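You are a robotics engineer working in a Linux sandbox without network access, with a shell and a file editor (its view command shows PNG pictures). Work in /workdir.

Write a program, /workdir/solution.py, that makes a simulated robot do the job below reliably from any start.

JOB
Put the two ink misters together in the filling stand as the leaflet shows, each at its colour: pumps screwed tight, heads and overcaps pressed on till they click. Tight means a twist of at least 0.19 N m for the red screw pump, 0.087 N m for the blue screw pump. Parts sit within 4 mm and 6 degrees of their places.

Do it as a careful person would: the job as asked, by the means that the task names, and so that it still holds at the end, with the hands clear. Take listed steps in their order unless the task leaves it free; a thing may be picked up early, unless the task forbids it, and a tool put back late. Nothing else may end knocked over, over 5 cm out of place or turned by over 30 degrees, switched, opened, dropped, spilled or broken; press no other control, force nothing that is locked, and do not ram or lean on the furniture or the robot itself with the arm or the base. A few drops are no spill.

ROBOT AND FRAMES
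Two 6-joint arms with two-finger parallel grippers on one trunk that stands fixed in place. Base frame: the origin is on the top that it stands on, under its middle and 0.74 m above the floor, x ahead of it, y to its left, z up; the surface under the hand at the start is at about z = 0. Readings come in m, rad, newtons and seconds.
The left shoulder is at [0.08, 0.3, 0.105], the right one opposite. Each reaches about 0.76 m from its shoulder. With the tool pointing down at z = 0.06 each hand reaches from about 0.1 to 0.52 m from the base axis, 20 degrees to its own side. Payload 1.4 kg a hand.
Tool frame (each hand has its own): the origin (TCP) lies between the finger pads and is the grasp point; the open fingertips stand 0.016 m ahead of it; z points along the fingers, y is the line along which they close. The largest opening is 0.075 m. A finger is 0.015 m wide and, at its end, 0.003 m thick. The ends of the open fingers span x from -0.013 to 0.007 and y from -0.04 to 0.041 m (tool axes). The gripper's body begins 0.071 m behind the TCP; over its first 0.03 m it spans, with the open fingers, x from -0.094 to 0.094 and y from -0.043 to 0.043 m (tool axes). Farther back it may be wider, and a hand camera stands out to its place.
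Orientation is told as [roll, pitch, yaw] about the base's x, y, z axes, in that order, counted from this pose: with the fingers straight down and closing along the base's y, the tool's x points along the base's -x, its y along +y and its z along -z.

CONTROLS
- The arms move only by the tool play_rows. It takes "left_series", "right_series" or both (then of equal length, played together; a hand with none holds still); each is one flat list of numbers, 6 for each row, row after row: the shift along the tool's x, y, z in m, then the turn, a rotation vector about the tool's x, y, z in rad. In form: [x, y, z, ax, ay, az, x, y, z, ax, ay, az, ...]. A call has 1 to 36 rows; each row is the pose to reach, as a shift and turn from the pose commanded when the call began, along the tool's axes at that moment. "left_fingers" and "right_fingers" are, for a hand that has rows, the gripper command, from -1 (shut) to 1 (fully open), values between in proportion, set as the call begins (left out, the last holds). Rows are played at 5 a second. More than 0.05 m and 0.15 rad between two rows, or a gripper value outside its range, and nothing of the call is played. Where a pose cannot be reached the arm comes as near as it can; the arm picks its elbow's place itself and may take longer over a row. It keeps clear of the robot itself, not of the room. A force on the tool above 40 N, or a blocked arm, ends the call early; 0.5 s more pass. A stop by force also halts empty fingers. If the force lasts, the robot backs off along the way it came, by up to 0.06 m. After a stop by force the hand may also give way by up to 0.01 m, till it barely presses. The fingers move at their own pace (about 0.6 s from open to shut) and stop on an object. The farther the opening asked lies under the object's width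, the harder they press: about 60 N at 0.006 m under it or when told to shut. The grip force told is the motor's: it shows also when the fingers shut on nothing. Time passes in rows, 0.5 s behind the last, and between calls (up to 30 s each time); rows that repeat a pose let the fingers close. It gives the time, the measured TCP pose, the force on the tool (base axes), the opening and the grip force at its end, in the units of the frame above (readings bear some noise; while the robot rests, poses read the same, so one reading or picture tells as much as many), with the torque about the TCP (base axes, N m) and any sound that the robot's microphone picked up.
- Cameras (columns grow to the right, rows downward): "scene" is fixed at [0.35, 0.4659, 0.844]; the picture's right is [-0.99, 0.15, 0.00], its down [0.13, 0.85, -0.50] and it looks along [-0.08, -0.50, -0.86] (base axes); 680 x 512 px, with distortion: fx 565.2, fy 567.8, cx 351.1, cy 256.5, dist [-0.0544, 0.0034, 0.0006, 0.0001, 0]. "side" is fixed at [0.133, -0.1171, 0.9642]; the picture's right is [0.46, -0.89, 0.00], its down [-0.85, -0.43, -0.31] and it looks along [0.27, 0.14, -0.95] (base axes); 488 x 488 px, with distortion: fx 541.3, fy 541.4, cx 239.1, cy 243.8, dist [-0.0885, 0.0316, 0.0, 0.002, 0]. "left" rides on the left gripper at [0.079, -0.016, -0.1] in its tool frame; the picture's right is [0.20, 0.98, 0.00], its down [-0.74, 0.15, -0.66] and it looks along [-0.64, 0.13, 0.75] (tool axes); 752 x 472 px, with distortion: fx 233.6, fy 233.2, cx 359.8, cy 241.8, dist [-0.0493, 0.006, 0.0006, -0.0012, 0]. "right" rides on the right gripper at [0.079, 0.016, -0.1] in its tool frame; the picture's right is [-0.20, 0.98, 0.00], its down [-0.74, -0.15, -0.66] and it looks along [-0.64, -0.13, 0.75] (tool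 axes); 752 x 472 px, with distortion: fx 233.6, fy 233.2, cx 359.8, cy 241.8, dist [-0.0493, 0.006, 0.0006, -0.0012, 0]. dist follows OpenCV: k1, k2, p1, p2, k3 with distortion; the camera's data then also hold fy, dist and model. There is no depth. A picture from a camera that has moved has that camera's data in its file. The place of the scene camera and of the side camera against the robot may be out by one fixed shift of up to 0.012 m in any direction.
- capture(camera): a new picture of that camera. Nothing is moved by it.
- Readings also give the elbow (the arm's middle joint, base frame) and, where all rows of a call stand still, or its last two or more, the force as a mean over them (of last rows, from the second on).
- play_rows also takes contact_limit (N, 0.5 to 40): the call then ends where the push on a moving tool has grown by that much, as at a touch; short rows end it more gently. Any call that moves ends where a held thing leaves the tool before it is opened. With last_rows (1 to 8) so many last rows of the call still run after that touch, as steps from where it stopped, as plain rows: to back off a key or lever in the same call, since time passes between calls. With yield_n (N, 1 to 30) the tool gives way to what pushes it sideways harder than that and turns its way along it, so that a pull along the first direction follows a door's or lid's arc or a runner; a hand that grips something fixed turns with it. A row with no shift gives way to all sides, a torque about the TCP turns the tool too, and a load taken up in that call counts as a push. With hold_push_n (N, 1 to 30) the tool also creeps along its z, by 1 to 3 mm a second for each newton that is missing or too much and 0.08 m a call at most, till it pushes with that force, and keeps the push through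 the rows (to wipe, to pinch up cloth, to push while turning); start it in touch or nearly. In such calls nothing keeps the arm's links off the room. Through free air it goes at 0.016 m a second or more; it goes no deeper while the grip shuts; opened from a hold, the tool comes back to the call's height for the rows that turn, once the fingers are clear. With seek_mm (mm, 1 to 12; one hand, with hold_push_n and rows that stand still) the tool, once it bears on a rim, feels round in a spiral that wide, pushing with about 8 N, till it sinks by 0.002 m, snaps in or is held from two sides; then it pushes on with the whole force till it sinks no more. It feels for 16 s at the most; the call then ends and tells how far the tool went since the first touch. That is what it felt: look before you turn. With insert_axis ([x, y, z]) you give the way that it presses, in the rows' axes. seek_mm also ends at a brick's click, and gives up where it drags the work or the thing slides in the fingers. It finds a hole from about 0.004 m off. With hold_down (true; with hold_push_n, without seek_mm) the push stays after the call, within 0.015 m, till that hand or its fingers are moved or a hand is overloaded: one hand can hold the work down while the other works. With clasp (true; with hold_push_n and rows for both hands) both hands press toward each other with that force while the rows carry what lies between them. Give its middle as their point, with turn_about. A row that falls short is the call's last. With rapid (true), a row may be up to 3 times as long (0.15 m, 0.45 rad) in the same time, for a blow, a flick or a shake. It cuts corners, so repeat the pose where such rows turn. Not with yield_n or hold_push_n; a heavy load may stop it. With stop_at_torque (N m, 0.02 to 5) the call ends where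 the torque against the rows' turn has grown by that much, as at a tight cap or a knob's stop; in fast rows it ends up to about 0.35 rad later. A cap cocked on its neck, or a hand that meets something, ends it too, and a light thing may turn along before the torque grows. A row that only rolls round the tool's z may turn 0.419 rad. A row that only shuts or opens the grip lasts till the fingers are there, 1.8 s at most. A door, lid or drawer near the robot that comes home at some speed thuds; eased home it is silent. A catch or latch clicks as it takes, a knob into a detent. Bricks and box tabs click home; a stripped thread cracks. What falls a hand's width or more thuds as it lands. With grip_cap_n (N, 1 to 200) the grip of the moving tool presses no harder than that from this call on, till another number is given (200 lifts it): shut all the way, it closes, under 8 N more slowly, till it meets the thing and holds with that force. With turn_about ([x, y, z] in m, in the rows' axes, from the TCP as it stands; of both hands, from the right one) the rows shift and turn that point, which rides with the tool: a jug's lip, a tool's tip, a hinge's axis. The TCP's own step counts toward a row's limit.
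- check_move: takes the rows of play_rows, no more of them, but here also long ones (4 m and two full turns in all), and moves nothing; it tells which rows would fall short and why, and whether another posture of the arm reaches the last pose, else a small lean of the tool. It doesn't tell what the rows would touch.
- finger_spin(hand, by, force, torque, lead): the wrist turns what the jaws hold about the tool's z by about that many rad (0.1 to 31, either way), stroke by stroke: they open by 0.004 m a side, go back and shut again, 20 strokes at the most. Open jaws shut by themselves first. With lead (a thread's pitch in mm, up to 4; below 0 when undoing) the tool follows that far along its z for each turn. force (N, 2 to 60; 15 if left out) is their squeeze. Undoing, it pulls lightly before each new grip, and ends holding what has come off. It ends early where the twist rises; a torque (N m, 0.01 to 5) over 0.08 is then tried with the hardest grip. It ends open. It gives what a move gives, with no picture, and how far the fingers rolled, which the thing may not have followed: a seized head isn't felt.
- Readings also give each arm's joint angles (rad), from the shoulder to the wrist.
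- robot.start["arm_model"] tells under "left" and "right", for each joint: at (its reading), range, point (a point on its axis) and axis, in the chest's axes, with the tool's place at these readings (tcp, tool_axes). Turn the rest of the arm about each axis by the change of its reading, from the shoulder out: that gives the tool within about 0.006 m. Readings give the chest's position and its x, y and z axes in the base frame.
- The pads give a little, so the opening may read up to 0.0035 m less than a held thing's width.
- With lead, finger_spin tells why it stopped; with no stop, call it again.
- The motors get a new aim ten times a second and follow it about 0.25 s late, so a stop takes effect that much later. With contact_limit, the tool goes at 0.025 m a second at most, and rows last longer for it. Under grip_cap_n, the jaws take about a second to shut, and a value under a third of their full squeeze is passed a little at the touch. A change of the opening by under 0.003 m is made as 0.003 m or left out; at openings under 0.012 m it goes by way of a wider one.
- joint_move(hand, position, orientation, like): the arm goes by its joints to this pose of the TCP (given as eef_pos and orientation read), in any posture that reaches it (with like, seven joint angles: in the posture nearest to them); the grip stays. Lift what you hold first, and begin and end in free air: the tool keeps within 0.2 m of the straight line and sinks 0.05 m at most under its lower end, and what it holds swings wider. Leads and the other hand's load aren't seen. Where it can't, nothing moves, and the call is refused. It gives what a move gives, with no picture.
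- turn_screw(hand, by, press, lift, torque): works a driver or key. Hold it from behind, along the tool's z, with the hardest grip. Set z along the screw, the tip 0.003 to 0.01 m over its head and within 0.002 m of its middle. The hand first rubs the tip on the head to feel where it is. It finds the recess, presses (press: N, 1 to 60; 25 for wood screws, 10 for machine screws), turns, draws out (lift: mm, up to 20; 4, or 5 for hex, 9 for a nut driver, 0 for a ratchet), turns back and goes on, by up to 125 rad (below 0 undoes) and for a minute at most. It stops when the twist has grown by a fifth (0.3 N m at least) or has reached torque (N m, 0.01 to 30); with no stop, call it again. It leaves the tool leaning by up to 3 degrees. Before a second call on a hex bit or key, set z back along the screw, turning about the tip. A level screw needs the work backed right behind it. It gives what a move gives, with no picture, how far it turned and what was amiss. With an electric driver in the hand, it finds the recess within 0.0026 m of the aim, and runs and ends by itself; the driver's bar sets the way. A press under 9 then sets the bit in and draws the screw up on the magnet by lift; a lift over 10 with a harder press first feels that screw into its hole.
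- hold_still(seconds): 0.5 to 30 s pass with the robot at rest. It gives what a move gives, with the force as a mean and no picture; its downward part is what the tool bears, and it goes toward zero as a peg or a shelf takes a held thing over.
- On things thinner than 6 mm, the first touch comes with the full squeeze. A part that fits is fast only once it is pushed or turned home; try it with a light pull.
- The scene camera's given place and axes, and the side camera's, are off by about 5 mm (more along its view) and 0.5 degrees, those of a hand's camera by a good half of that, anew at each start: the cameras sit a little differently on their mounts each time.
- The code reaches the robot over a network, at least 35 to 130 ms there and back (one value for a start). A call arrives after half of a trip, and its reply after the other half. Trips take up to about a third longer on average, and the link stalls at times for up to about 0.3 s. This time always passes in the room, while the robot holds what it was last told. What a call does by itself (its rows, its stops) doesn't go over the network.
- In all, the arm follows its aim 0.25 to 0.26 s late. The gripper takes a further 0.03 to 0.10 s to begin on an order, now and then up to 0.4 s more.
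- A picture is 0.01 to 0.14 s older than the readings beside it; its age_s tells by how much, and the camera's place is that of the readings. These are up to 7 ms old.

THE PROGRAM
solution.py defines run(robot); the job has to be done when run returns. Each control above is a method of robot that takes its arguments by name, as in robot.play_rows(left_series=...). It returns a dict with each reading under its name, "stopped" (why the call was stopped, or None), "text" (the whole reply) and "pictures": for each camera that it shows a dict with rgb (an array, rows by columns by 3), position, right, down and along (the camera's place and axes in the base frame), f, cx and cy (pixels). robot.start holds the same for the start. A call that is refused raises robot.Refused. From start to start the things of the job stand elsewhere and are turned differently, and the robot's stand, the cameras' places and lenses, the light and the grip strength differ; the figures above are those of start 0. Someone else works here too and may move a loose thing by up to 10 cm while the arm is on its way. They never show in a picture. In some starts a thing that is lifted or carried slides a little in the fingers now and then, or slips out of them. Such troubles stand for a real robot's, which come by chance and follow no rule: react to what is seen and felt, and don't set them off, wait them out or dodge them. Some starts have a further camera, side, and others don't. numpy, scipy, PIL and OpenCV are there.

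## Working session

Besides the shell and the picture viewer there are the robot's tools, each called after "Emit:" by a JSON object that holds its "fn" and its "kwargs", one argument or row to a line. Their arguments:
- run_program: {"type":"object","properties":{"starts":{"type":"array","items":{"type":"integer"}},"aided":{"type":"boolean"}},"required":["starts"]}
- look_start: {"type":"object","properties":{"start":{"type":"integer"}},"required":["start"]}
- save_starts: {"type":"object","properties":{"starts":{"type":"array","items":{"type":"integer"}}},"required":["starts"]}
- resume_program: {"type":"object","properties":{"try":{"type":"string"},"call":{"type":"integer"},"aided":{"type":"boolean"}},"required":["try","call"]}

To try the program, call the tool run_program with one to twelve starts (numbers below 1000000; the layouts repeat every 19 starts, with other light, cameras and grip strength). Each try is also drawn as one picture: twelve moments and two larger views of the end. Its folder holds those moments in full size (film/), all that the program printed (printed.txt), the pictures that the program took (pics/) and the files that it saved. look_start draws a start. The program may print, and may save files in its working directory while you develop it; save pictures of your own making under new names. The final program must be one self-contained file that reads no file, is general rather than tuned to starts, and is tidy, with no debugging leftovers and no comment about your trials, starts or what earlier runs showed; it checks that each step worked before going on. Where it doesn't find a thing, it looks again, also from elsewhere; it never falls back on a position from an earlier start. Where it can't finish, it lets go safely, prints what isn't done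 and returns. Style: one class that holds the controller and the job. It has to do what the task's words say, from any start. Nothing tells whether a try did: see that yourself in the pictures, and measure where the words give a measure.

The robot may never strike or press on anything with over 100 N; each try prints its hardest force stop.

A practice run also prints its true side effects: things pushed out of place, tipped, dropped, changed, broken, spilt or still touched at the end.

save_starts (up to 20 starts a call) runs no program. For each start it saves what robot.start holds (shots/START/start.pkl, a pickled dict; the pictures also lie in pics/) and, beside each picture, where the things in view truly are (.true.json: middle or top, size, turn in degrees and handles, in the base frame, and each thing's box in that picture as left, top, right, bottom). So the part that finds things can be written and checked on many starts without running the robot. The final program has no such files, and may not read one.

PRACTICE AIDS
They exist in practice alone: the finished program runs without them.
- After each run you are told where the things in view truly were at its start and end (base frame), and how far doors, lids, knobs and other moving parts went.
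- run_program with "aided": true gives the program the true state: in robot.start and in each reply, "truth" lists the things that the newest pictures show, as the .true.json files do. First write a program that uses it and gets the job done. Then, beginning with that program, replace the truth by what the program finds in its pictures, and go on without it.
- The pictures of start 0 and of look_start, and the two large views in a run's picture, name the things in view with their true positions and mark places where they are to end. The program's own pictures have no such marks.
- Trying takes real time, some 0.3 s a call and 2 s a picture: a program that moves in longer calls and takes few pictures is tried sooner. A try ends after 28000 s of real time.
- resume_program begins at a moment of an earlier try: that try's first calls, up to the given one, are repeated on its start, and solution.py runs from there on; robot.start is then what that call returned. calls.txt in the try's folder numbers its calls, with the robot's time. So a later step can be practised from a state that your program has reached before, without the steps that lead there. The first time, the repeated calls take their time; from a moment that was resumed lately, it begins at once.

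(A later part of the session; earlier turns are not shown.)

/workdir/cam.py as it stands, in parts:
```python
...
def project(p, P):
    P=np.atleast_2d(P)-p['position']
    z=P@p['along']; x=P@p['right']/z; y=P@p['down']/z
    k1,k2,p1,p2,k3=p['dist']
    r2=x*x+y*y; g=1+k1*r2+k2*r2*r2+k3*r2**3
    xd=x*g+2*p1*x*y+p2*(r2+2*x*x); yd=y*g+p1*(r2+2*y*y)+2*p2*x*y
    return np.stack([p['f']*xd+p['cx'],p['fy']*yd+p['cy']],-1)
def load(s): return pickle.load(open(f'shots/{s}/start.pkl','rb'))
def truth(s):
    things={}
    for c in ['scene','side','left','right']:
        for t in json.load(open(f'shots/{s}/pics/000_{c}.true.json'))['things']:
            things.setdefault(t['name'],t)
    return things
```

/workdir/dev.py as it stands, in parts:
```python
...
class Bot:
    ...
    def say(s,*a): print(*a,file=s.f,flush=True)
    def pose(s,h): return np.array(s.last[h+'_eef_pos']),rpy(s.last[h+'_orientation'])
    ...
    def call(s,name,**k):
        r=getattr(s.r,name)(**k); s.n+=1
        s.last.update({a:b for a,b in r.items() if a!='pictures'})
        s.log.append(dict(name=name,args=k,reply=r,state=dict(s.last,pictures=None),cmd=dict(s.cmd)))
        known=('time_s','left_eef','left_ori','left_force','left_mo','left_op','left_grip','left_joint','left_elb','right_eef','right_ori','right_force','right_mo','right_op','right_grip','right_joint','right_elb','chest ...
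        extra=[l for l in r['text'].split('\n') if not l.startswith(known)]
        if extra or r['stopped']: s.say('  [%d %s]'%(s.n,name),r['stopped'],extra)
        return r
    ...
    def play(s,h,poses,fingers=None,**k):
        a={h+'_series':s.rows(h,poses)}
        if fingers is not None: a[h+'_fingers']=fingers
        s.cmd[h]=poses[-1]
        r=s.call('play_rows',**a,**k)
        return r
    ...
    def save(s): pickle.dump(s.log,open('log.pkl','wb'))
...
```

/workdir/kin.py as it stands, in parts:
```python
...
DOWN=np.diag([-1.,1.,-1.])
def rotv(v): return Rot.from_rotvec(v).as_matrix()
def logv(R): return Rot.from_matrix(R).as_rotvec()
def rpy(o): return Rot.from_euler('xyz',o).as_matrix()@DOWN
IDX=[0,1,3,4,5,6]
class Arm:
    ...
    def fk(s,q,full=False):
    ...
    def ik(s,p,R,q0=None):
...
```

View /workdir/view/a.png

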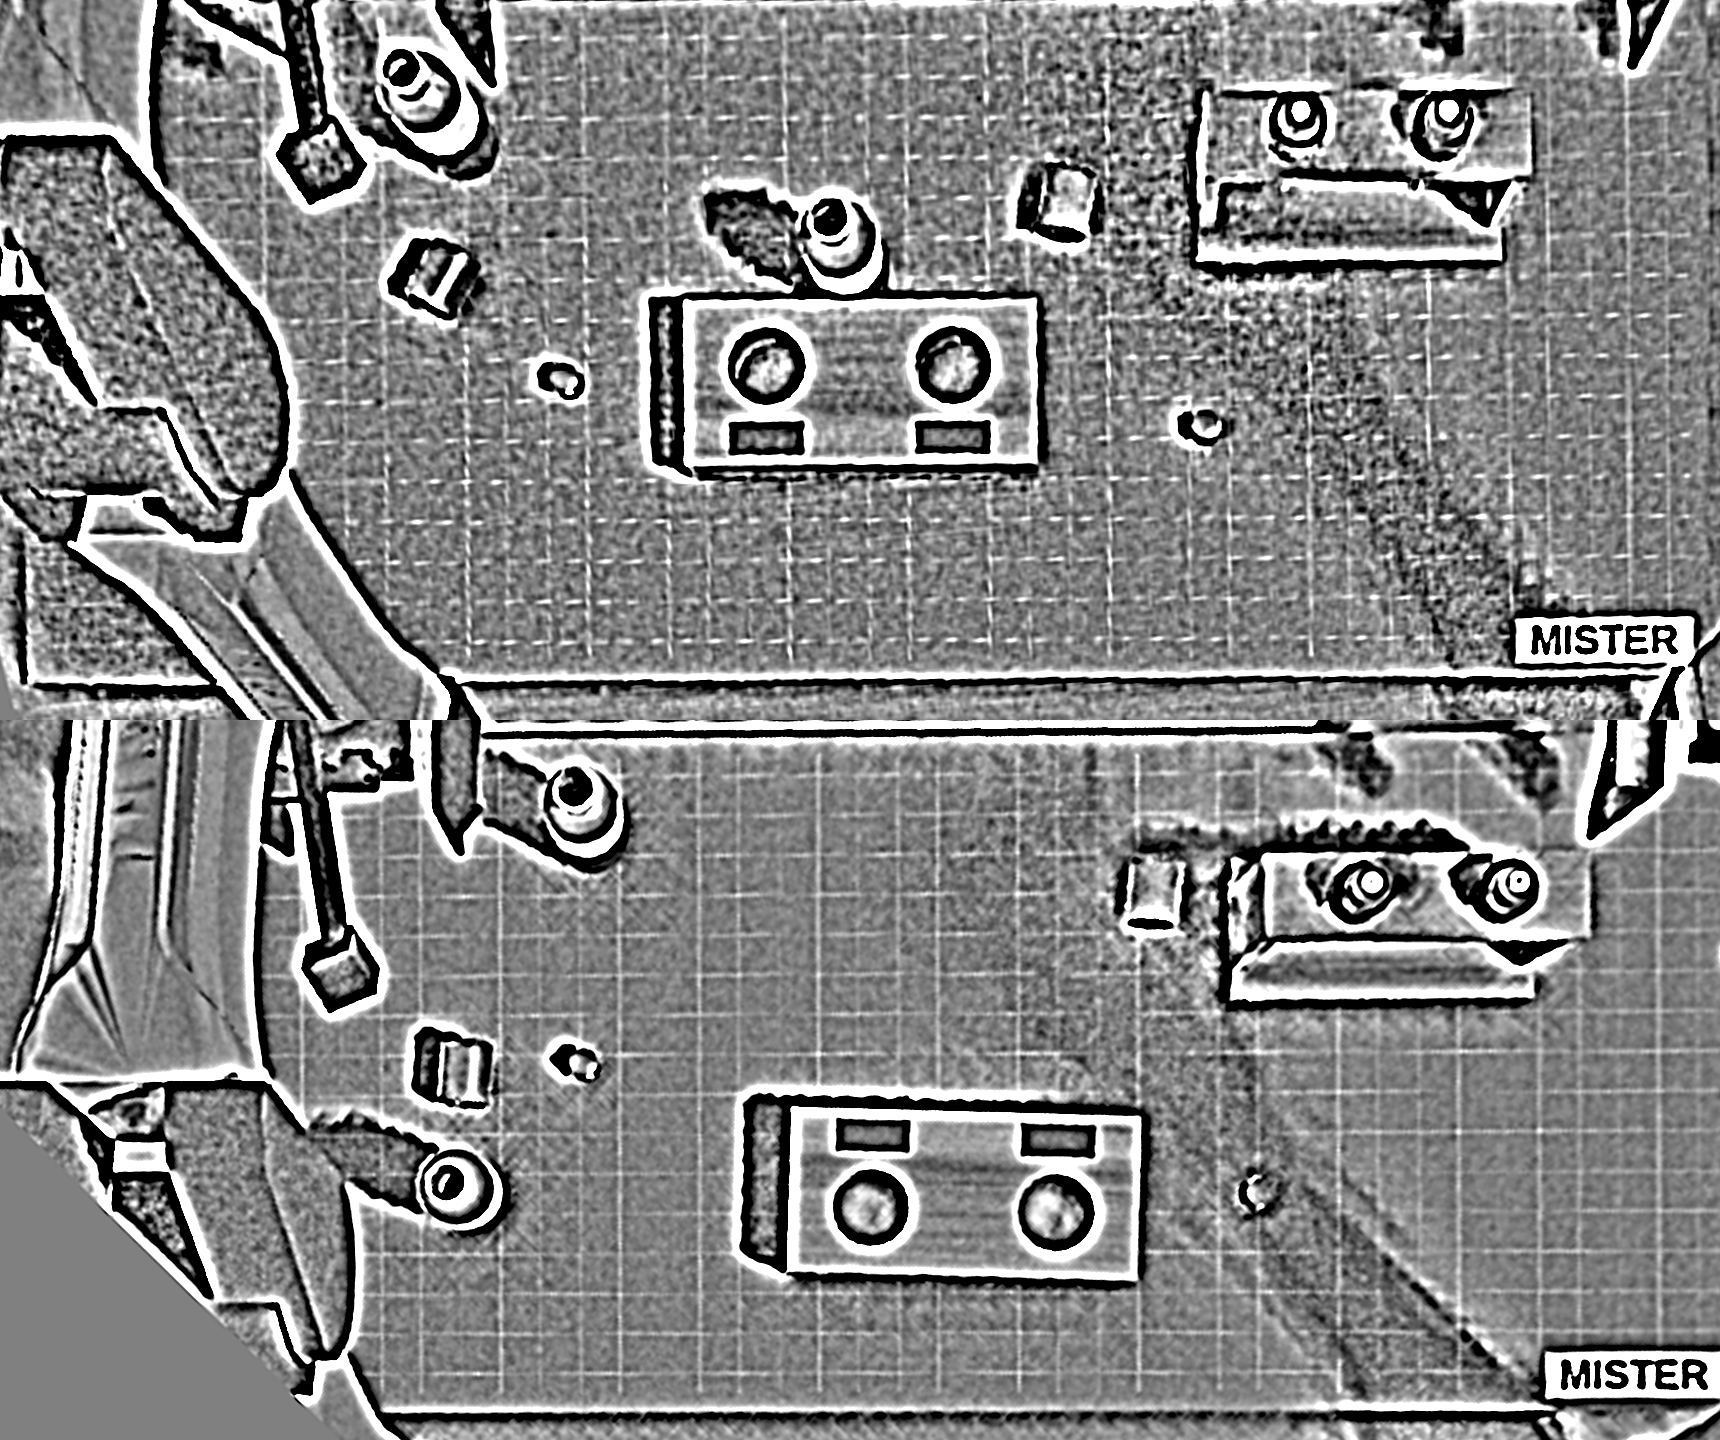

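```bash
cd /workdir; cat > grid.py <<'EOF'
import numpy as np, cv2
from kin import rotv, logv
MAT_Z=0.008; PITCH=0.02
class View:
    def __init__(s,p):
        s.rgb=p['rgb']; s.t=np.array(p['position'],float)
        u,_,v=np.linalg.svd(np.array([p['right'],p['down'],p['along']]).T); s.R=u@v
        s.K=np.array([[p['f'],0,p['cx']],[0,p.get('fy',p['f']),p['cy']],[0,0,1.]]); s.dist=np.array(p.get('dist',np.zeros(5)),float)
        s.t0,s.R0=s.t.copy(),s.R.copy()
    def pix(s,C):
        z=np.maximum(C[...,2],1e-3); x=C[...,0]/z; y=C[...,1]/z
        k1,k2,p1,p2,k3=s.dist; r2=x*x+y*y; q=np.minimum(r2,4.5); g=1+q*(k1+q*(k2+q*k3))
        return np.stack([s.K[0,0]*(x*g+2*p1*x*y+p2*(q+2*x*x))+s.K[0,2],s.K[1,1]*(y*g+p1*(q+2*y*y)+2*p2*x*y)+s.K[1,2]],-1)
    def project(s,P): return s.pix((P-s.t)@s.R)
    def rays(s,uv):
        xy=cv2.undistortPointsIter(np.float64(uv).reshape(-1,1,2),s.K,s.dist,None,None,(3,30,1e-9))[:,0]
        return np.c_[xy,np.ones(len(xy))]
    def ground(s,uv,z=MAT_Z):
        d=s.rays(uv)@s.R.T
        return s.t+d*((z-s.t[2])/np.minimum(d[:,2],-1e-3))[:,None]
def sample(im,uv):
    sh=uv.shape[:-1]; m=uv.reshape(-1,2).astype(np.float32); n=len(m)
    m=np.vstack([m,np.zeros((-n%1000,2),np.float32)]).reshape(-1,1000,2)
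    o=cv2.remap(im,m,None,cv2.INTER_LINEAR,borderMode=cv2.BORDER_CONSTANT)
    return o.reshape(-1,*im.shape[2:])[:n].reshape(*sh,*im.shape[2:])
def ridge_map(v):
    f=v.rgb.astype(np.float32); L=np.log(cv2.GaussianBlur(f,(0,0),1.5)+4)
    g=np.log(f@np.float32([.3,.5,.2])+4)
    ridge=cv2.GaussianBlur(g,(0,0),0.8)-cv2.GaussianBlur(g,(0,0),2.5)
    a=L[...,0]-L[...,1]; b=L[...,2]-L[...,1]
    ok=(np.abs(a+0.03)<0.16)&(np.abs(b+0.04)<0.2)&(L[...,1]>3.3)
    gs=cv2.GaussianBlur(g,(0,0),1.5); grad=np.hypot(cv2.Sobel(gs,-1,1,0),cv2.Sobel(gs,-1,0,1))/8
    ok&=grad<0.03
    ok=cv2.erode(ok.astype(np.uint8),np.ones((9,9),np.uint8),borderValue=0)
    return ridge*ok,ok.astype(np.float32)
def coarse(v,ridge,ok,span,yaw=0.):
    ys,xs=np.nonzero(ok); r=ridge[ys,xs]
    P=v.ground(np.c_[xs,ys][::7]); 
    near=(np.linalg.norm(P-v.t,axis=1)<0.36)&(P[:,0]>0.1)&(P[:,0]<0.53)
    sd=np.sqrt(cv2.GaussianBlur(ridge**2,(0,0),15)/np.maximum(cv2.GaussianBlur(ok,(0,0),15),.05))[ys,xs]
    k=r>1.6*sd; uv=np.c_[xs,ys][k]; P=v.ground(uv)
    k=(np.linalg.norm(P-v.t,axis=1)<max(0.36,1.5*v.t[2]))&(P[:,0]>0.1)&(P[:,0]<0.53); uv=uv[k]
    if len(uv)<50: return 0
    uv=uv[np.random.default_rng(0).permutation(len(uv))[:2500]]
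    d=(v.rays(uv)@v.R.T).astype(np.float32); Y=rotv([0,0,-yaw])
    def score(X):
        Rs=(Y@np.array([rotv(x[:3]) for x in X])).astype(np.float32)
        D=Rs@d.T; h=(v.t[2]-MAT_Z)*(1+X[:,3])
        ph=D[:,:2]/D[:,2:]*(-h*2*np.pi/PITCH).astype(np.float32)[:,None,None]
        z=np.cos(ph).mean(2)+1j*np.sin(ph).mean(2)
        return np.abs(z).sum(1),z
    n=int(np.ceil(span/0.025)); a=np.arange(-n,n+1)*0.025
    X=np.array(np.meshgrid(a,a,a,[-.04,0,.04] if span>0.03 else [0])).reshape(4,-1).T
    sc=np.concatenate([score(X[i:i+200])[0] for i in range(0,len(X),200)]); x=X[sc.argmax()]
    for st in (0.012,0.012,0.006,0.006,0.003):
        X=x+np.array(np.meshgrid(*[[-st,0,st]]*4)).reshape(4,-1).T
        sc,z=score(X); x=X[sc.argmax()]; zb=z[sc.argmax()]
    v.R=rotv(x[:3])@v.R; v.t=v.t.copy(); v.t[2]=MAT_Z+(v.t[2]-MAT_Z)*(1+x[3])
    return np.abs(zb)*np.sqrt(len(uv)),-np.angle(zb)*PITCH/2/np.pi
def fine(v,ridge,ok,origin,reach=(4,2.5,2)):
    i,j=np.meshgrid(np.arange(-18,19),np.arange(-18,19)); c=np.round((v.t[:2]-origin)/PITCH)
    N=np.c_[(i.ravel()+c[0])*PITCH+origin[0],(j.ravel()+c[1])*PITCH+origin[1],np.full(i.size,MAT_Z)]
    D=np.repeat(np.eye(3)[:2],len(N),0); M=np.vstack([N,N])+D*PITCH/2
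    k=(sample(ok,v.project(M))>.5)&((M-v.t)@v.R[:,2]>0.03)&(np.linalg.norm(M-v.t,axis=1)<0.45); M,D=M[k],D[k]
    if len(M)<10: return None
    for w in reach:
        uv=v.project(M[:,None]+D[:,None]*np.linspace(-.009,.009,19)[:,None]); tn=uv[:,-1]-uv[:,0]; ln=np.linalg.norm(tn,axis=1); tn/=ln[:,None]
        n=np.c_[-tn[:,1],tn[:,0]]; off=np.arange(-w-.5,w+.51,.5)
        S=uv[:,:,None]+n[:,None,None]*off[:,None]
        cnt=sample(ok,S); prof=sample(ridge,S).mean(1)
        b=prof[:,1:-1].argmax(1)+1; r=np.arange(len(b)); l,m,rr=prof[r,b-1],prof[r,b],prof[r,b+1]
        d=off[b]+.5*np.clip(.5*(l-rr)/np.minimum(l-2*m+rr,-1e-9),-1,1)
        good=(m>0.003)&(m>=l)&(m>=rr)&(cnt.mean((1,2))>0.7)&(ln>7)
        wt=good*np.clip(m/0.012,0,1)*np.clip(ln/20,0,1)**.5
        target=(uv[:,9]*n).sum(1)+d
        for it in range(4):
            C=(M-v.t)@v.R; base=v.pix(C); res=target-(base*n).sum(1)
            G=np.stack([((v.pix(C+e*1e-5)-base)*n).sum(1)/1e-5 for e in np.eye(3)],1)@v.R.T
            J=np.c_[-G,np.cross(G,M-v.t)]
            W=wt**2/(1+(res/(w/4))**2)**2/0.35**2
            H=J.T@(J*W[:,None]); x=np.linalg.solve(H+np.diag([1e4]*3+[1e3]*3),J.T@(W*res))
            v.t=v.t+x[:3]; v.R=rotv(x[3:])@v.R
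    inl=good&(np.abs(res)<0.6)
    return dict(n=int(inl.sum()),of=int(good.sum()),rms=float(np.sqrt(np.mean(res[inl]**2))) if inl.any() else 9,H=H,M=M,inl=inl)
EOF
cat > an1.py <<'EOF'
import pickle,sys,time,numpy as np
from grid import *; from cam import truth; from kin import *
np.set_printoptions(precision=2,suppress=True,linewidth=200)
run,s=sys.argv[1],int(sys.argv[2])
L=pickle.load(open(run+'/log.pkl','rb')); T=truth(s); mc=np.array(T['mister project board']['centre'][:2]); org=mc+[0.01,0]
out=[]
for e in L:
    for c,p in (e['reply']['pictures'] or {}).items():
        if c not in('left','right'): continue
        t0=time.time(); v=View(p); ridge,ok=ridge_map(v); r=coarse(v,ridge,ok,0.1)
        if not r: print(c,'none'); continue
        sc,ph=r; sh=(ph+org-v.t[:2]+.01)%PITCH-.01; v.t[:2]+=sh
        f=fine(v,ridge,ok,org)
        if f is None: print(c,'nofine'); continue
        sd=np.sqrt(np.diag(np.linalg.inv(f['H']+np.eye(6))))
        print(c,sc,f['n'],f['of'],'%.2f'%f['rms'],(v.t-v.t0)*1000,np.degrees(logv(v.R@v.R0.T)),'sd',sd[:3]*1000,np.degrees(sd[3:]),'%.2f'%(time.time()-t0))
        out.append(dict(h=c,t=v.t,R=v.R,t0=v.t0,R0=v.R0,f=f,sc=sc,state=e['state'],cmd=e['cmd']))
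pickle.dump(out,open(run+'/poses.pkl','wb'))
EOF
python3 an1.py runs/003_start0 0
```

```text
right [17.38 17.03] 102 122 0.22 [ 1.52 -2.27 -1.54] [-3.4   2.7   1.56] sd [0.56 0.45 0.58] [0.1  0.17 0.06] 0.15
right [18.44 18.46] 205 212 0.23 [ 3.95 -4.8  -0.09] [-4.19  1.64  2.13] sd [0.45 0.38 0.33] [0.08 0.12 0.04] 0.12
right [17.94 17.98] 179 206 0.22 [-9.2   4.45  1.51] [-4.71 -1.3   2.23] sd [0.55 0.54 0.28] [0.11 0.11 0.03] 0.11
right [17.5  19.16] 220 242 0.21 [-9.44  4.42  4.73] [-3.62  1.65  2.7 ] sd [0.61 0.68 0.21] [0.13 0.11 0.03] 0.12
right [16.07 16.23] 153 190 0.25 [10.62  1.77 -0.01] [-4.89 -1.15  1.88] sd [0.45 0.4  0.27] [0.09 0.09 0.04] 0.12
right [10.57 15.19] 112 130 0.25 [-9.26  0.56  1.11] [-4.47 -0.34  2.48] sd [0.8  0.6  0.53] [0.14 0.15 0.06] 0.10
right [16.9  15.83] 174 197 0.25 [-10.06  -0.76   5.34] [-4.98  0.54  2.33] sd [0.78 0.93 0.88] [0.19 0.19 0.08] 0.09
right [11.62 12.52] 141 160 0.26 [10.81 -3.89 -5.47] [-4.68 -1.72  1.64] sd [0.46 0.5  0.5 ] [0.11 0.11 0.05] 0.10
right [16.72 17.41] 198 236 0.22 [ 6.86 -1.99 -8.99] [-4.8 -1.6  2.1] sd [0.47 0.36 0.25] [0.07 0.11 0.03] 0.11
right [18.82 18.67] 209 223 0.21 [ 7.07 -5.16 -1.4 ] [-5.3   0.05  1.85] sd [0.52 0.42 0.47] [0.08 0.14 0.04] 0.11
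right [17.77 18.25] 154 160 0.19 [ 0.81  2.29 -1.82] [-2.57  2.39  2.6 ] sd [0.89 0.6  0.26] [0.12 0.18 0.04] 0.11
right [21.88 19.8 ] 203 216 0.21 [ 7.1  -3.45 -1.86] [-4.41  0.29  1.66] sd [0.56 0.55 0.51] [0.11 0.15 0.05] 0.12
right [18.1  17.92] 204 218 0.23 [ 1.75  0.1  -4.21] [-3.74  1.96  2.52] sd [0.71 0.39 0.2 ] [0.07 0.15 0.02] 0.11
right [18.38 19.76] 187 198 0.22 [ 1.93 -0.09 -0.64] [-3.23  2.19  2.45] sd [0.68 0.51 0.35] [0.1  0.15 0.03] 0.11
right [14.   16.94] 121 142 0.24 [-7.39 -1.72  0.4 ] [-4.85 -1.2   2.38] sd [0.67 0.53 0.51] [0.11 0.16 0.05] 0.10
right [20.16 16.74] 197 209 0.22 [7.52 1.69 2.43] [-3.67  1.57  1.97] sd [0.45 0.48 0.22] [0.11 0.09 0.03] 0.12
right [19.48 17.49] 187 205 0.22 [ 2.62 -3.93 -7.31] [-4.82  1.25  1.92] sd [0.45 0.28 0.26] [0.06 0.12 0.02] 0.12
right [21.48 17.67] 159 167 0.23 [ 0.73  0.57 -6.71] [-3.74  2.18  1.9 ] sd [0.56 0.39 0.39] [0.09 0.14 0.03] 0.11
right [13.48 14.57] 109 140 0.22 [ 8.68 -1.94  2.4 ] [-5.09  0.39  1.72] sd [0.47 0.3  0.26] [0.07 0.11 0.03] 0.11
right [17.   17.24] 145 173 0.24 [11.59  2.65  2.49] [-5.27 -1.43  1.84] sd [0.48 0.59 0.34] [0.14 0.11 0.04] 0.12
right [18.66 20.61] 194 220 0.21 [-9.9   3.35  4.63] [-3.94  0.95  2.65] sd [0.64 0.84 0.26] [0.17 0.13 0.03] 0.12
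right [15.65 18.57] 153 171 0.24 [0.76 0.61 0.24] [-2.33  2.42  2.47] sd [1.01 0.51 0.66] [0.09 0.22 0.06] 0.11
right [19.43 15.95] 279 308 0.22 [ 6.17 -2.8  -2.87] [-3.94  0.48  2.08] sd [0.46 0.27 0.21] [0.05 0.11 0.02] 0.12
right [17.53 18.12] 129 151 0.23 [ 4.77 -5.99 -5.48] [-5.48  0.76  1.54] sd [0.33 0.29 0.26] [0.04 0.1  0.03] 0.12
left [15.2  16.02] 333 383 0.24 [ 0.56 -6.84 -5.87] [-0.05 -1.06  2.67] sd [0.21 0.17 0.14] [0.03 0.06 0.01] 0.12
left [ 9.06 10.41] 185 216 0.28 [-2.39 -9.15 -7.57] [-0.93 -0.78  2.44] sd [0.45 0.38 0.35] [0.06 0.11 0.04] 0.11
left [15.51 15.1 ] 232 271 0.24 [-2.6  -7.56 -6.97] [-0.41 -1.46  2.48] sd [0.43 0.26 0.15] [0.05 0.09 0.02] 0.12
left [13.99 16.12] 248 283 0.25 [ 5.2  -2.49 -4.28] [-0.46 -1.18  2.18] sd [0.41 0.42 0.39] [0.07 0.11 0.05] 0.12
left [ 9.49 16.3 ] 193 238 0.27 [ 0.92 -7.07 -6.97] [ 0.08 -0.6   2.34] sd [0.69 0.44 0.38] [0.06 0.14 0.03] 0.11
left [ 9.89 12.55] 71 91 0.25 [11.08 -6.28 -4.99] [-0.42 -0.48  2.47] sd [0.42 0.44 0.58] [0.13 0.1  0.05] 0.09
left [10.03  9.42] 209 260 0.27 [ 2.72 -6.47 -6.4 ] [-0.5  -0.52  2.45] sd [0.59 0.32 0.37] [0.04 0.14 0.03] 0.11
left [17.36 15.46] 257 285 0.24 [-4.77 -6.28 -7.4 ] [-0.98 -1.6   2.22] sd [0.33 0.33 0.15] [0.07 0.07 0.02] 0.12
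left [7.76 8.89] 79 99 0.26 [10.52 -7.11 -6.91] [-0.45 -0.94  2.64] sd [0.52 0.48 0.71] [0.15 0.11 0.06] 0.08
left [5.37 9.16] 115 133 0.27 [-10.39  -3.81  -6.6 ] [-0.71 -0.5   2.67] sd [0.81 0.87 0.65] [0.2  0.16 0.06] 0.10
left [16.4  16.65] 160 171 0.21 [-7.54 -7.05 -3.23] [ 0.37 -0.71  2.33] sd [0.29 0.42 0.26] [0.11 0.06 0.04] 0.12
left [6.82 8.45] 32 66 0.31 [  0.92  -1.28 -16.46] [-2.66 -7.24  2.75] sd [0.68 0.84 1.12] [0.24 0.13 0.1 ] 0.07
left [12.7  13.36] 131 140 0.23 [-5.64 10.09 -5.75] [-1.07 -0.31  2.08] sd [0.39 0.33 0.26] [0.09 0.09 0.03] 0.12
left [7.44 5.98] 48 79 0.30 [-1.49 12.53 -2.69] [ 0.04 -3.58  2.62] sd [0.52 0.67 1.05] [0.21 0.12 0.09] 0.07
left [14.14 15.73] 187 214 0.23 [-7.12 -6.76 -5.59] [ 0.26 -1.35  2.47] sd [0.34 0.46 0.15] [0.11 0.07 0.02] 0.11
left [15.12 14.3 ] 281 311 0.23 [ 5.8  -1.78 -2.6 ] [-1.07 -1.11  2.07] sd [0.3  0.21 0.22] [0.05 0.08 0.02] 0.12
left [13.44 16.5 ] 307 371 0.25 [ 3.37 -1.16 -8.52] [ 0.65 -0.93  2.23] sd [0.36 0.27 0.14] [0.05 0.07 0.02] 0.12
left [15.71 14.45] 263 298 0.24 [-2.31 -7.67 -3.  ] [-0.1  -0.46  2.33] sd [0.28 0.26 0.21] [0.06 0.07 0.03] 0.12
left [12.76 14.65] 298 364 0.25 [-0.24 -8.19 -5.84] [-0.38 -0.8   2.54] sd [0.28 0.21 0.19] [0.04 0.07 0.02] 0.12
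left [12.88  9.72] 189 218 0.24 [ 0.49 -8.86 -4.14] [-0.94 -0.3   2.36] sd [0.32 0.28 0.25] [0.05 0.09 0.02] 0.11
left [13.4  12.43] 289 342 0.25 [ 3.02 -5.66 -7.06] [ 0.17 -0.86  2.21] sd [0.59 0.29 0.24] [0.04 0.12 0.02] 0.12
left [11.71 11.78] 150 182 0.22 [-0.96 10.81 -4.34] [-0.09 -0.26  2.55] sd [0.42 0.35 0.24] [0.07 0.1  0.02] 0.11
left [8.35 9.12] 173 215 0.26 [-3.33 10.69 -7.06] [-0.47 -0.58  2.55] sd [0.33 0.35 0.27] [0.06 0.08 0.03] 0.11
left [15.06 17.48] 243 284 0.26 [-2.06 11.6  -5.27] [-1.06 -0.75  2.26] sd [0.33 0.32 0.35] [0.07 0.1  0.03] 0.11
```

```bash
cd /workdir; python3 an1.py runs/003_start3 3 >/dev/null; cat > an2.py <<'EOF'
import pickle,sys,numpy as np
from kin import *; from cam import load
from scipy.optimize import least_squares
np.set_printoptions(precision=2,suppress=True,linewidth=200)
def grav(a,q):
    p,R,J,P=a.fk(q,True); A=J[3:].T
    com=[(P[1]+P[2])/2,(P[2]+P[3])/2,(P[3]+P[4])/2,(P[4]+P[5])/2,p-R[:,2]*0.09]; m=[1.24,0.85,0.46,0.35,0.6]
    tau=np.zeros(6)
    for k in range(5):
        for i in range(k+2): tau[i]+=A[i]@np.cross(com[k]-P[i],[0,0,-9.81*m[k]])
    return tau
def fit(run,s,h,use,verbose=False):
    D=[d for d in pickle.load(open(run+'/poses.pkl','rb')) if d['h']==h and d['f']['n']>100]
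    a=Arm(load(s),h)
    for d in D:
        d['q']=np.array(d['state'][h+'_joint angles'])[IDX]
        p,R=np.array(d['state'][h+'_eef_pos']),rpy(d['state'][h+'_orientation'])
        d['fk']=a.fk(d['q']); d['pr']=(p,R); d['g']=grav(a,d['q']); d['qc']=a.ik(*d['cmd'][h],d['q'])[0]
        d['mt'],d['mR']=R.T@(d['t0']-p),R.T@d['R0']
    def pred(x,d):
        dq=x[:6]+x[12:18]*d['g']+x[24:30]*np.tanh((d['qc']-d['q'])/0.004)+x[30:36]*(d['q']-a.at)
        p,R=a.fk(d['q']+dq); p0,R0=d['fk']; pr,Rr=d['pr']
        p=p+pr-p0; R=R@R0.T@Rr
        t=p+R@(d['mt']+x[6:9]); Rc=R@rotv(x[9:12])@d['mR']
        B=rotv(x[21:24]); return B@(t-a.pt[0])+a.pt[0]+x[18:21],B@Rc
    sig=np.r_[[.03]*6,[.003]*3,[.006]*3,[.01]*6,[.003]*3,[.005]*3,[.005]*6,[.01]*6]
    m=np.r_[np.ones(12),np.ones(6)*('g' in use),np.ones(6)*('b' in use),np.ones(6)*('l' in use),np.ones(6)*('s' in use)]
    def err(x,d):
        t,R=pred(x*m,d); e=np.r_[d['t']-t,logv(d['R']@R.T)]; e[:2]=(e[:2]+.01)%.02-.01; return e
    def res(x,full):
        r=[]
        for d in D:
            e=err(x,d); C=np.linalg.inv(d['f']['H'])+np.diag([0.0005]*3+[0.001]*3)**2
            if not full: C=C+np.diag([1,1,0,0,0,0])
            r.append(np.linalg.solve(np.linalg.cholesky(C),e))
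        return np.r_[np.concatenate(r),x/sig]
    x=least_squares(res,np.zeros(36),args=(False,),x_scale=sig,max_nfev=6).x
    E=np.array([err(x,d) for d in D])
    if verbose: print('first',E[:,:2].mean(0)*1000,E[:,:2].std(0)*1000)
    o=least_squares(res,x,args=(True,),x_scale=sig,max_nfev=8); x=o.x*m
    E=np.array([err(x,d) for d in D])
    print(run,h,use,'cost %.0f'%o.cost,'rms',E[:,:3].std(0)*1000,np.degrees(E[:,3:].std(0)))
    if verbose: print('  off',np.degrees(x[:6]),'mount',x[6:9]*1000,np.degrees(x[9:12]),'grav',x[12:18]*1000,'\n  base',x[18:21]*1000,np.degrees(x[21:24]),'lash',np.degrees(x[24:30]),'scale',x[30:]*100)
if __name__=='__main__':
  for run,s in (('runs/003_start0',0),('runs/003_start3',3)):
    for h in ('left','right'):
        for use in ('','g','gl','gb','gblS'.lower()): fit(run,s,h,use,use in('gl','gbls'))
EOF
time python3 an2.py
```

```text
runs/003_start0 left  cost 272 rms [0.83 1.19 1.3 ] [0.19 0.17 0.16]
runs/003_start0 left g cost 166 rms [0.6  1.04 0.91] [0.12 0.16 0.16]
first [-3.97 -0.09] [0.63 0.79]
runs/003_start0 left gl cost 124 rms [0.65 1.09 0.9 ] [0.13 0.17 0.08]
  off [ 0.52 -1.58  1.4  -1.62  0.89  2.72] mount [-3.75 -0.61  3.85] [-0.02  0.23 -0.09] grav [-0.    2.1  -0.45  9.97  8.83 -4.36] 
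  base [-0. -0.  0.] [-0.  0.  0.] lash [-0.12  0.01 -0.   -0.01 -0.06 -0.09] scale [0. 0. 0. 0. 0. 0.]
runs/003_start0 left gb cost 83 rms [0.35 0.37 0.31] [0.07 0.07 0.14]
first [-2.86  1.09] [0.55 0.47]
runs/003_start0 left gbls cost 23 rms [0.27 0.24 0.27] [0.04 0.06 0.05]
  off [ 0.22 -0.14  0.16 -1.01  0.48  2.51] mount [-4.29 -0.17  4.99] [ 0.04  0.19 -0.08] grav [-0.    0.64 -0.16  6.6   3.79 -3.53] 
  base [-2.84  1.45 -1.65] [ 0.13 -0.58 -0.01] lash [-0.14 -0.02 -0.01 -0.02 -0.1  -0.06] scale [-0.15 -0.05 -0.09  0.11 -0.47 -0.08]
runs/003_start0 right  cost 1428 rms [2.09 2.99 2.62] [0.4  0.25 0.18]
runs/003_start0 right g cost 1916 rms [4.57 3.65 2.22] [0.37 0.32 0.17]
first [0.64 5.75] [8.74 3.41]
runs/003_start0 right gl cost 1936 rms [4.95 3.12 2.11] [0.33 0.23 0.19]
  off [-0.02 -0.57  2.2  -0.46  2.63 -2.44] mount [ -5.47   8.39 -10.83] [-0.16  0.24 -0.44] grav [  0.     1.99   3.2   18.64  32.09 -33.31] 
  base [-0.  0.  0.] [-0. -0. -0.] lash [-0.31  0.66  0.63  0.08  0.07 -0.09] scale [0. 0. 0. 0. 0. 0.]
runs/003_start0 right gb cost 138 rms [0.5  0.63 0.37] [0.11 0.12 0.16]
first [-7.24  4.46] [0.78 0.61]
runs/003_start0 right gbls cost 52 rms [0.43 0.35 0.31] [0.08 0.11 0.08]
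  off [ 0.28  0.37  0.01  2.85  1.58 -2.23] mount [ 0.   -0.21 -0.22] [ 0.31 -0.25 -0.09] grav [-0.    1.57  1.24  4.7   6.72  1.3 ] 
  base [-5.98  4.81 -3.39] [-0.28 -1.3   0.01] lash [-0.18 -0.08 -0.03 -0.03 -0.09 -0.08] scale [ 0.16 -0.39 -0.06  0.22 -0.44  0.  ]
runs/003_start3 left  cost 271 rms [0.59 0.63 0.72] [0.23 0.13 0.18]
runs/003_start3 left g cost 232 rms [0.56 0.58 0.66] [0.2  0.11 0.18]
first [ 0.28 -0.47] [0.88 0.93]
runs/003_start3 left gl cost 130 rms [0.5  0.45 0.65] [0.2  0.11 0.07]
  off [-0.03 -0.52 -0.69 -0.37  0.11 -0.07] mount [ 3.35  0.24 -2.06] [-0.19 -0.18 -0.  ] grav [-0.    1.07  5.    8.1  11.01 -8.37] 
  base [0. 0. 0.] [ 0. -0.  0.] lash [-0.18 -0.07 -0.07  0.05 -0.04 -0.09] scale [0. 0. 0. 0. 0. 0.]
runs/003_start3 left gb cost 131 rms [0.43 0.47 0.34] [0.08 0.11 0.17]
first [1.62 0.72] [0.68 0.61]
runs/003_start3 left gbls cost 28 rms [0.28 0.31 0.28] [0.05 0.08 0.05]
  off [ 0.16  0.01  0.1   0.33 -0.19  0.13] mount [ 3.16  0.48 -1.59] [-0.17 -0.3  -0.03] grav [ 0.    0.99  0.4   4.92  3.61 -3.31] 
  base [ 2.48  0.95 -2.53] [-0.09 -0.81 -0.01] lash [-0.15 -0.04 -0.03 -0.02 -0.12 -0.07] scale [-0.2  -0.23 -0.08 -0.06 -0.3  -0.04]
runs/003_start3 right  cost 261 rms [0.63 0.71 0.59] [0.24 0.14 0.15]
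runs/003_start3 right g cost 207 rms [0.57 0.71 0.55] [0.2  0.12 0.16]
first [-0.07  1.17] [0.76 1.63]
runs/003_start3 right gl cost 147 rms [0.4  0.57 0.56] [0.2  0.11 0.09]
  off [ 0.01 -0.56 -0.8  -0.46  0.24  0.31] mount [ 0.37 -2.14 -4.11] [-0.11  0.06  0.09] grav [ -0.     1.12   5.09   8.39  14.5  -16.71] 
  base [ 0.  0. -0.] [-0. -0. -0.] lash [-0.17 -0.03 -0.04  0.03 -0.06 -0.05] scale [0. 0. 0. 0. 0. 0.]
runs/003_start3 right gb cost 123 rms [0.44 0.55 0.3 ] [0.1  0.09 0.16]
first [ 0.99 -0.11] [0.64 0.73]
runs/003_start3 right gbls cost 35 rms [0.31 0.36 0.25] [0.06 0.07 0.07]
  off [-0.15 -0.05  0.04  0.17 -0.22  0.32] mount [ 0.33 -2.66 -3.58] [-0.03 -0.22  0.08] grav [-0.    0.89  0.64  5.27  2.54 -5.84] 
  base [ 1.47 -0.07 -1.87] [-0.09 -0.71 -0.01] lash [-0.2  -0.05 -0.04 -0.01 -0.11 -0.06] scale [ 0.08 -0.27  0.01 -0.03 -0.76 -0.06]
real	0m30.595s
user	0m30.653s
sys	0m0.100s
```

```bash
cd /workdir; cat > an3.py <<'EOF'
import pickle,sys,numpy as np
from kin import *; from cam import load; from an2 import grav
np.set_printoptions(precision=3,suppress=True,linewidth=200)
for run,s in (('runs/003_start0',0),('runs/003_start3',3)):
  L=pickle.load(open(run+'/log.pkl','rb'))
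  for h in ('left','right'):
    a=Arm(load(s),h); X=[];T=[];E=[];G=[];Dr=[];qp=None
    for e in L:
        if e['name']!='play_rows' or h+'_series' not in e['args']: continue
        st=e['state']; q=np.array(st[h+'_joint angles'])[IDX]; p,R=np.array(st[h+'_eef_pos']),rpy(st[h+'_orientation'])
        p1,R1,J,_=a.fk(q,True); E.append(np.r_[p-p1,logv(R@R1.T)])
        q=a.ik(p,R,q)[0]; qc=a.ik(*e['cmd'][h],q)[0]
        if qp is not None and h+'_mean force' in e['reply']:
            X.append(qc-q); T.append(J.T@np.r_[st[h+'_mean force'],st[h+'_moment']]); G.append(grav(a,q)); Dr.append(qc-qp)
        qp=qc
    X,T,G,Dr=map(np.array,(X,T,G,Dr))
    print(run,h,'fk err',np.mean(E,0)*1000,np.std(E,0)*1000)
    for i in range(6):
        A=np.c_[T[:,i],np.ones(len(T))]; c=np.linalg.lstsq(A,X[:,i],rcond=None)[0]
        k=np.abs(Dr[:,i])>0.04
        B=np.c_[np.sign(Dr[k,i]),np.ones(k.sum())]; c2=np.linalg.lstsq(B,X[k,i],rcond=None)[0]
        print('  j',i,'kp %.1f off %.4f res %.4f'%(1/c[0],c[1],np.std(X[:,i]-A@c)),' fric %.4f off %.4f res %.4f'%(*c2,np.std(X[k,i]-B@c2)))
EOF
python3 an3.py
```

```text
runs/003_start0 left fk err [ 0.032 -0.036  0.042 -0.121 -0.106 -0.061] [0.233 0.212 0.183 0.883 1.043 1.139]
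  j 0 kp -142.4 off 0.0000 res 0.0054  fric 0.0037 off -0.0000 res 0.0039
  j 1 kp 25.7 off -0.0012 res 0.0077  fric 0.0124 off 0.0017 res 0.0055
  j 2 kp -52.2 off 0.0002 res 0.0047  fric 0.0136 off -0.0019 res 0.0047
  j 3 kp 132.6 off -0.0030 res 0.0111  fric 0.0117 off -0.0021 res 0.0029
  j 4 kp -24.8 off 0.0013 res 0.0122  fric 0.0123 off 0.0001 res 0.0035
  j 5 kp -20.5 off -0.0021 res 0.0111  fric 0.0111 off 0.0004 res 0.0039
runs/003_start0 right fk err [-0.018  0.078 -0.151 -0.057  0.143 -0.044] [0.26  0.186 0.19  0.888 0.821 0.689]
  j 0 kp -66.8 off -0.0010 res 0.0052  fric 0.0049 off -0.0011 res 0.0036
  j 1 kp 17.9 off -0.0019 res 0.0069  fric 0.0140 off 0.0003 res 0.0045
  j 2 kp -45.0 off 0.0011 res 0.0054  fric 0.0152 off -0.0014 res 0.0053
  j 3 kp 69.6 off -0.0044 res 0.0088  fric 0.0106 off 0.0001 res 0.0042
  j 4 kp -23.4 off 0.0014 res 0.0130  fric 0.0133 off -0.0007 res 0.0036
  j 5 kp -9.7 off -0.0013 res 0.0106  fric 0.0126 off -0.0029 res 0.0036
runs/003_start3 left fk err [ 0.07   0.009 -0.115 -0.269  0.038 -0.238] [0.206 0.251 0.256 0.98  0.953 0.969]
  j 0 kp -48.3 off 0.0019 res 0.0071  fric 0.0059 off 0.0019 res 0.0048
  j 1 kp 24.6 off 0.0003 res 0.0063  fric 0.0128 off 0.0035 res 0.0047
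  j 2 kp -45.0 off -0.0046 res 0.0054  fric 0.0164 off -0.0072 res 0.0062
  j 3 kp 98.2 off 0.0018 res 0.0100  fric 0.0105 off 0.0026 res 0.0047
  j 4 kp -21.3 off 0.0023 res 0.0126  fric 0.0130 off 0.0006 res 0.0031
  j 5 kp -21.7 off -0.0016 res 0.0109  fric 0.0109 off 0.0008 res 0.0038
runs/003_start3 right fk err [ 0.045  0.041  0.062 -0.071 -0.347 -0.188] [0.231 0.256 0.245 0.894 1.083 0.852]
  j 0 kp -235.6 off -0.0019 res 0.0062  fric 0.0046 off -0.0019 res 0.0045
  j 1 kp 25.9 off 0.0012 res 0.0055  fric 0.0117 off 0.0030 res 0.0036
  j 2 kp -54.8 off 0.0006 res 0.0068  fric 0.0135 off -0.0021 res 0.0055
  j 3 kp 78.4 off -0.0058 res 0.0099  fric 0.0111 off -0.0009 res 0.0036
  j 4 kp -14.1 off 0.0007 res 0.0130  fric 0.0134 off -0.0010 res 0.0033
  j 5 kp -14.5 off -0.0000 res 0.0074  fric 0.0083 off -0.0018 res 0.0042
```

```bash
cd /workdir; cat > solution.py <<'EOF'
import sys; sys.path.insert(0,'/workdir')
from dev import *
np.set_printoptions(precision=1)
def run(robot):
    b=Bot(robot); h='left'; a=b.arm[h]
    def qm(): return a.ik(*b.pose(h),b.q(h))[0]
    p=np.array([0.3,0.33,0.14])
    r=b.call('joint_move',hand=h,position=list(p),orientation=[0,0,0]); b.cmd[h]=(p,DOWN)
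    q0=a.ik(p,DOWN)[0]
    def rep(t): b.say(t,'cmd',(a.ik(*b.cmd[h],q0)[0]-q0)*1000,'got',(qm()-q0)*1000,'F',b.last[h+'_force'],b.last[h+'_moment'],b.last['time_s'])
    rep('jm')
    for k in range(2): b.call('hold_still',seconds=2); rep('hold')
    sg=np.array([1,1,1,-1,1,1.])
    for k in list(range(1,13))+list(range(11,-13,-1)):
        b.play(h,[a.fk(q0+sg*0.003*k)]); rep('step')
    rng=np.random.default_rng(0)
    for t in range(6):
        q1=q0+rng.uniform(-.03,.03,6)
        rows=[a.fk(q1+sg*0.028*(1-k/n)*(-1)**k) for n in [(6,6,10,10,16,16)[t]] for k in range(n+1) for _ in range(2)]
        b.play(h,rows); rep('dither'); b.say('      err',(qm()-q1)*1000,*b.err(h))
    for t in range(8):
        q1=q0+rng.uniform(-.01,.01,6); s=np.sign(rng.normal(size=6)); fr=np.array([.005,.013,.014,.011,.012,.011])
        rows=[a.fk(q1-s*0.03)]*2+[a.fk(q1+s*(fr-0.03*(1-k/n))) for n in [(3,3,3,3,10,10,10,10)[t]] for k in range(1,n+1)]
        b.play(h,rows); b.say('approach err*s',(qm()-q1)*1000*s,s)
        b.call('hold_still',seconds=1);  b.say('   later err*s',(qm()-q1)*1000*s)
    b.save()
EOF
```

```text
(no output)
```

Emit:
{"fn": "run_program", "kwargs": {
  "starts": [1]
}}

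```text
start 1: the program crashed; ended at 40 s after 41 calls; force stops 0; side effects: none; picture: runs/004_start1/film.png
truly, at the start (base frame, m): filling stand middle [0.327, 0.037, 0.023], turned 106.0 degrees; red spray bottle middle [0.474, -0.098, 0.051], turned 9.0 degrees; blue spray bottle middle [0.459, 0.044, 0.051], turned -99.0 degrees; red screw pump middle [0.425, -0.223, 0.066], turned -90.0 degrees; red spray head middle [0.305, -0.118, 0.015], turned -69.0 degrees; red overcap middle [0.366, 0.247, 0.021], turned 118.0 degrees; blue screw pump middle [0.425, -0.157, 0.066], turned -90.0 degrees; blue spray head middle [0.38, 0.203, 0.015], turned 24.0 degrees; blue overcap middle [0.456, -0.041, 0.021], turned 136.0 degrees; pump rack middle [0.425, -0.19, 0.045], turned -90.0 degrees; mister project board middle [0.355, 0.05, 0.004], turned -90.0 degrees; mister leaflet middle [0.625, 0.05, 0.133], turned -90.0 degrees
truly, at the end (base frame, m): filling stand middle [0.327, 0.037, 0.023], turned 106.0 degrees; red spray bottle middle [0.474, -0.098, 0.051], turned 9.0 degrees; blue spray bottle middle [0.459, 0.044, 0.051], turned -99.0 degrees; red screw pump middle [0.425, -0.223, 0.066], turned -90.0 degrees; red spray head middle [0.305, -0.118, 0.015], turned -69.0 degrees; red overcap middle [0.366, 0.247, 0.021], turned 118.0 degrees; blue screw pump middle [0.425, -0.157, 0.066], turned -90.0 degrees; blue spray head middle [0.38, 0.203, 0.015], turned 24.0 degrees; blue overcap middle [0.456, -0.041, 0.021], turned 136.0 degrees; pump rack middle [0.425, -0.19, 0.045], turned -90.0 degrees; mister project board middle [0.355, 0.05, 0.004], turned -90.0 degrees; mister leaflet middle [0.625, 0.05, 0.133], turned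 -90.0 degrees
Traceback (most recent call last):
  File "solution.py", line 20, in run
    b.play(h,rows); rep('dither'); b.say('      err',(qm()-q1)*1000,*b.err(h))
    ~~~~~~^^^^^^^^
  File "/workdir/dev.py", line 32, in play
    r=s.call('play_rows',**a,**k)
  File "/workdir/dev.py", line 18, in call
    r=getattr(s.r,name)(**k); s.n+=1
Refused: row 1 steps farther than a row can; nothing moved
```

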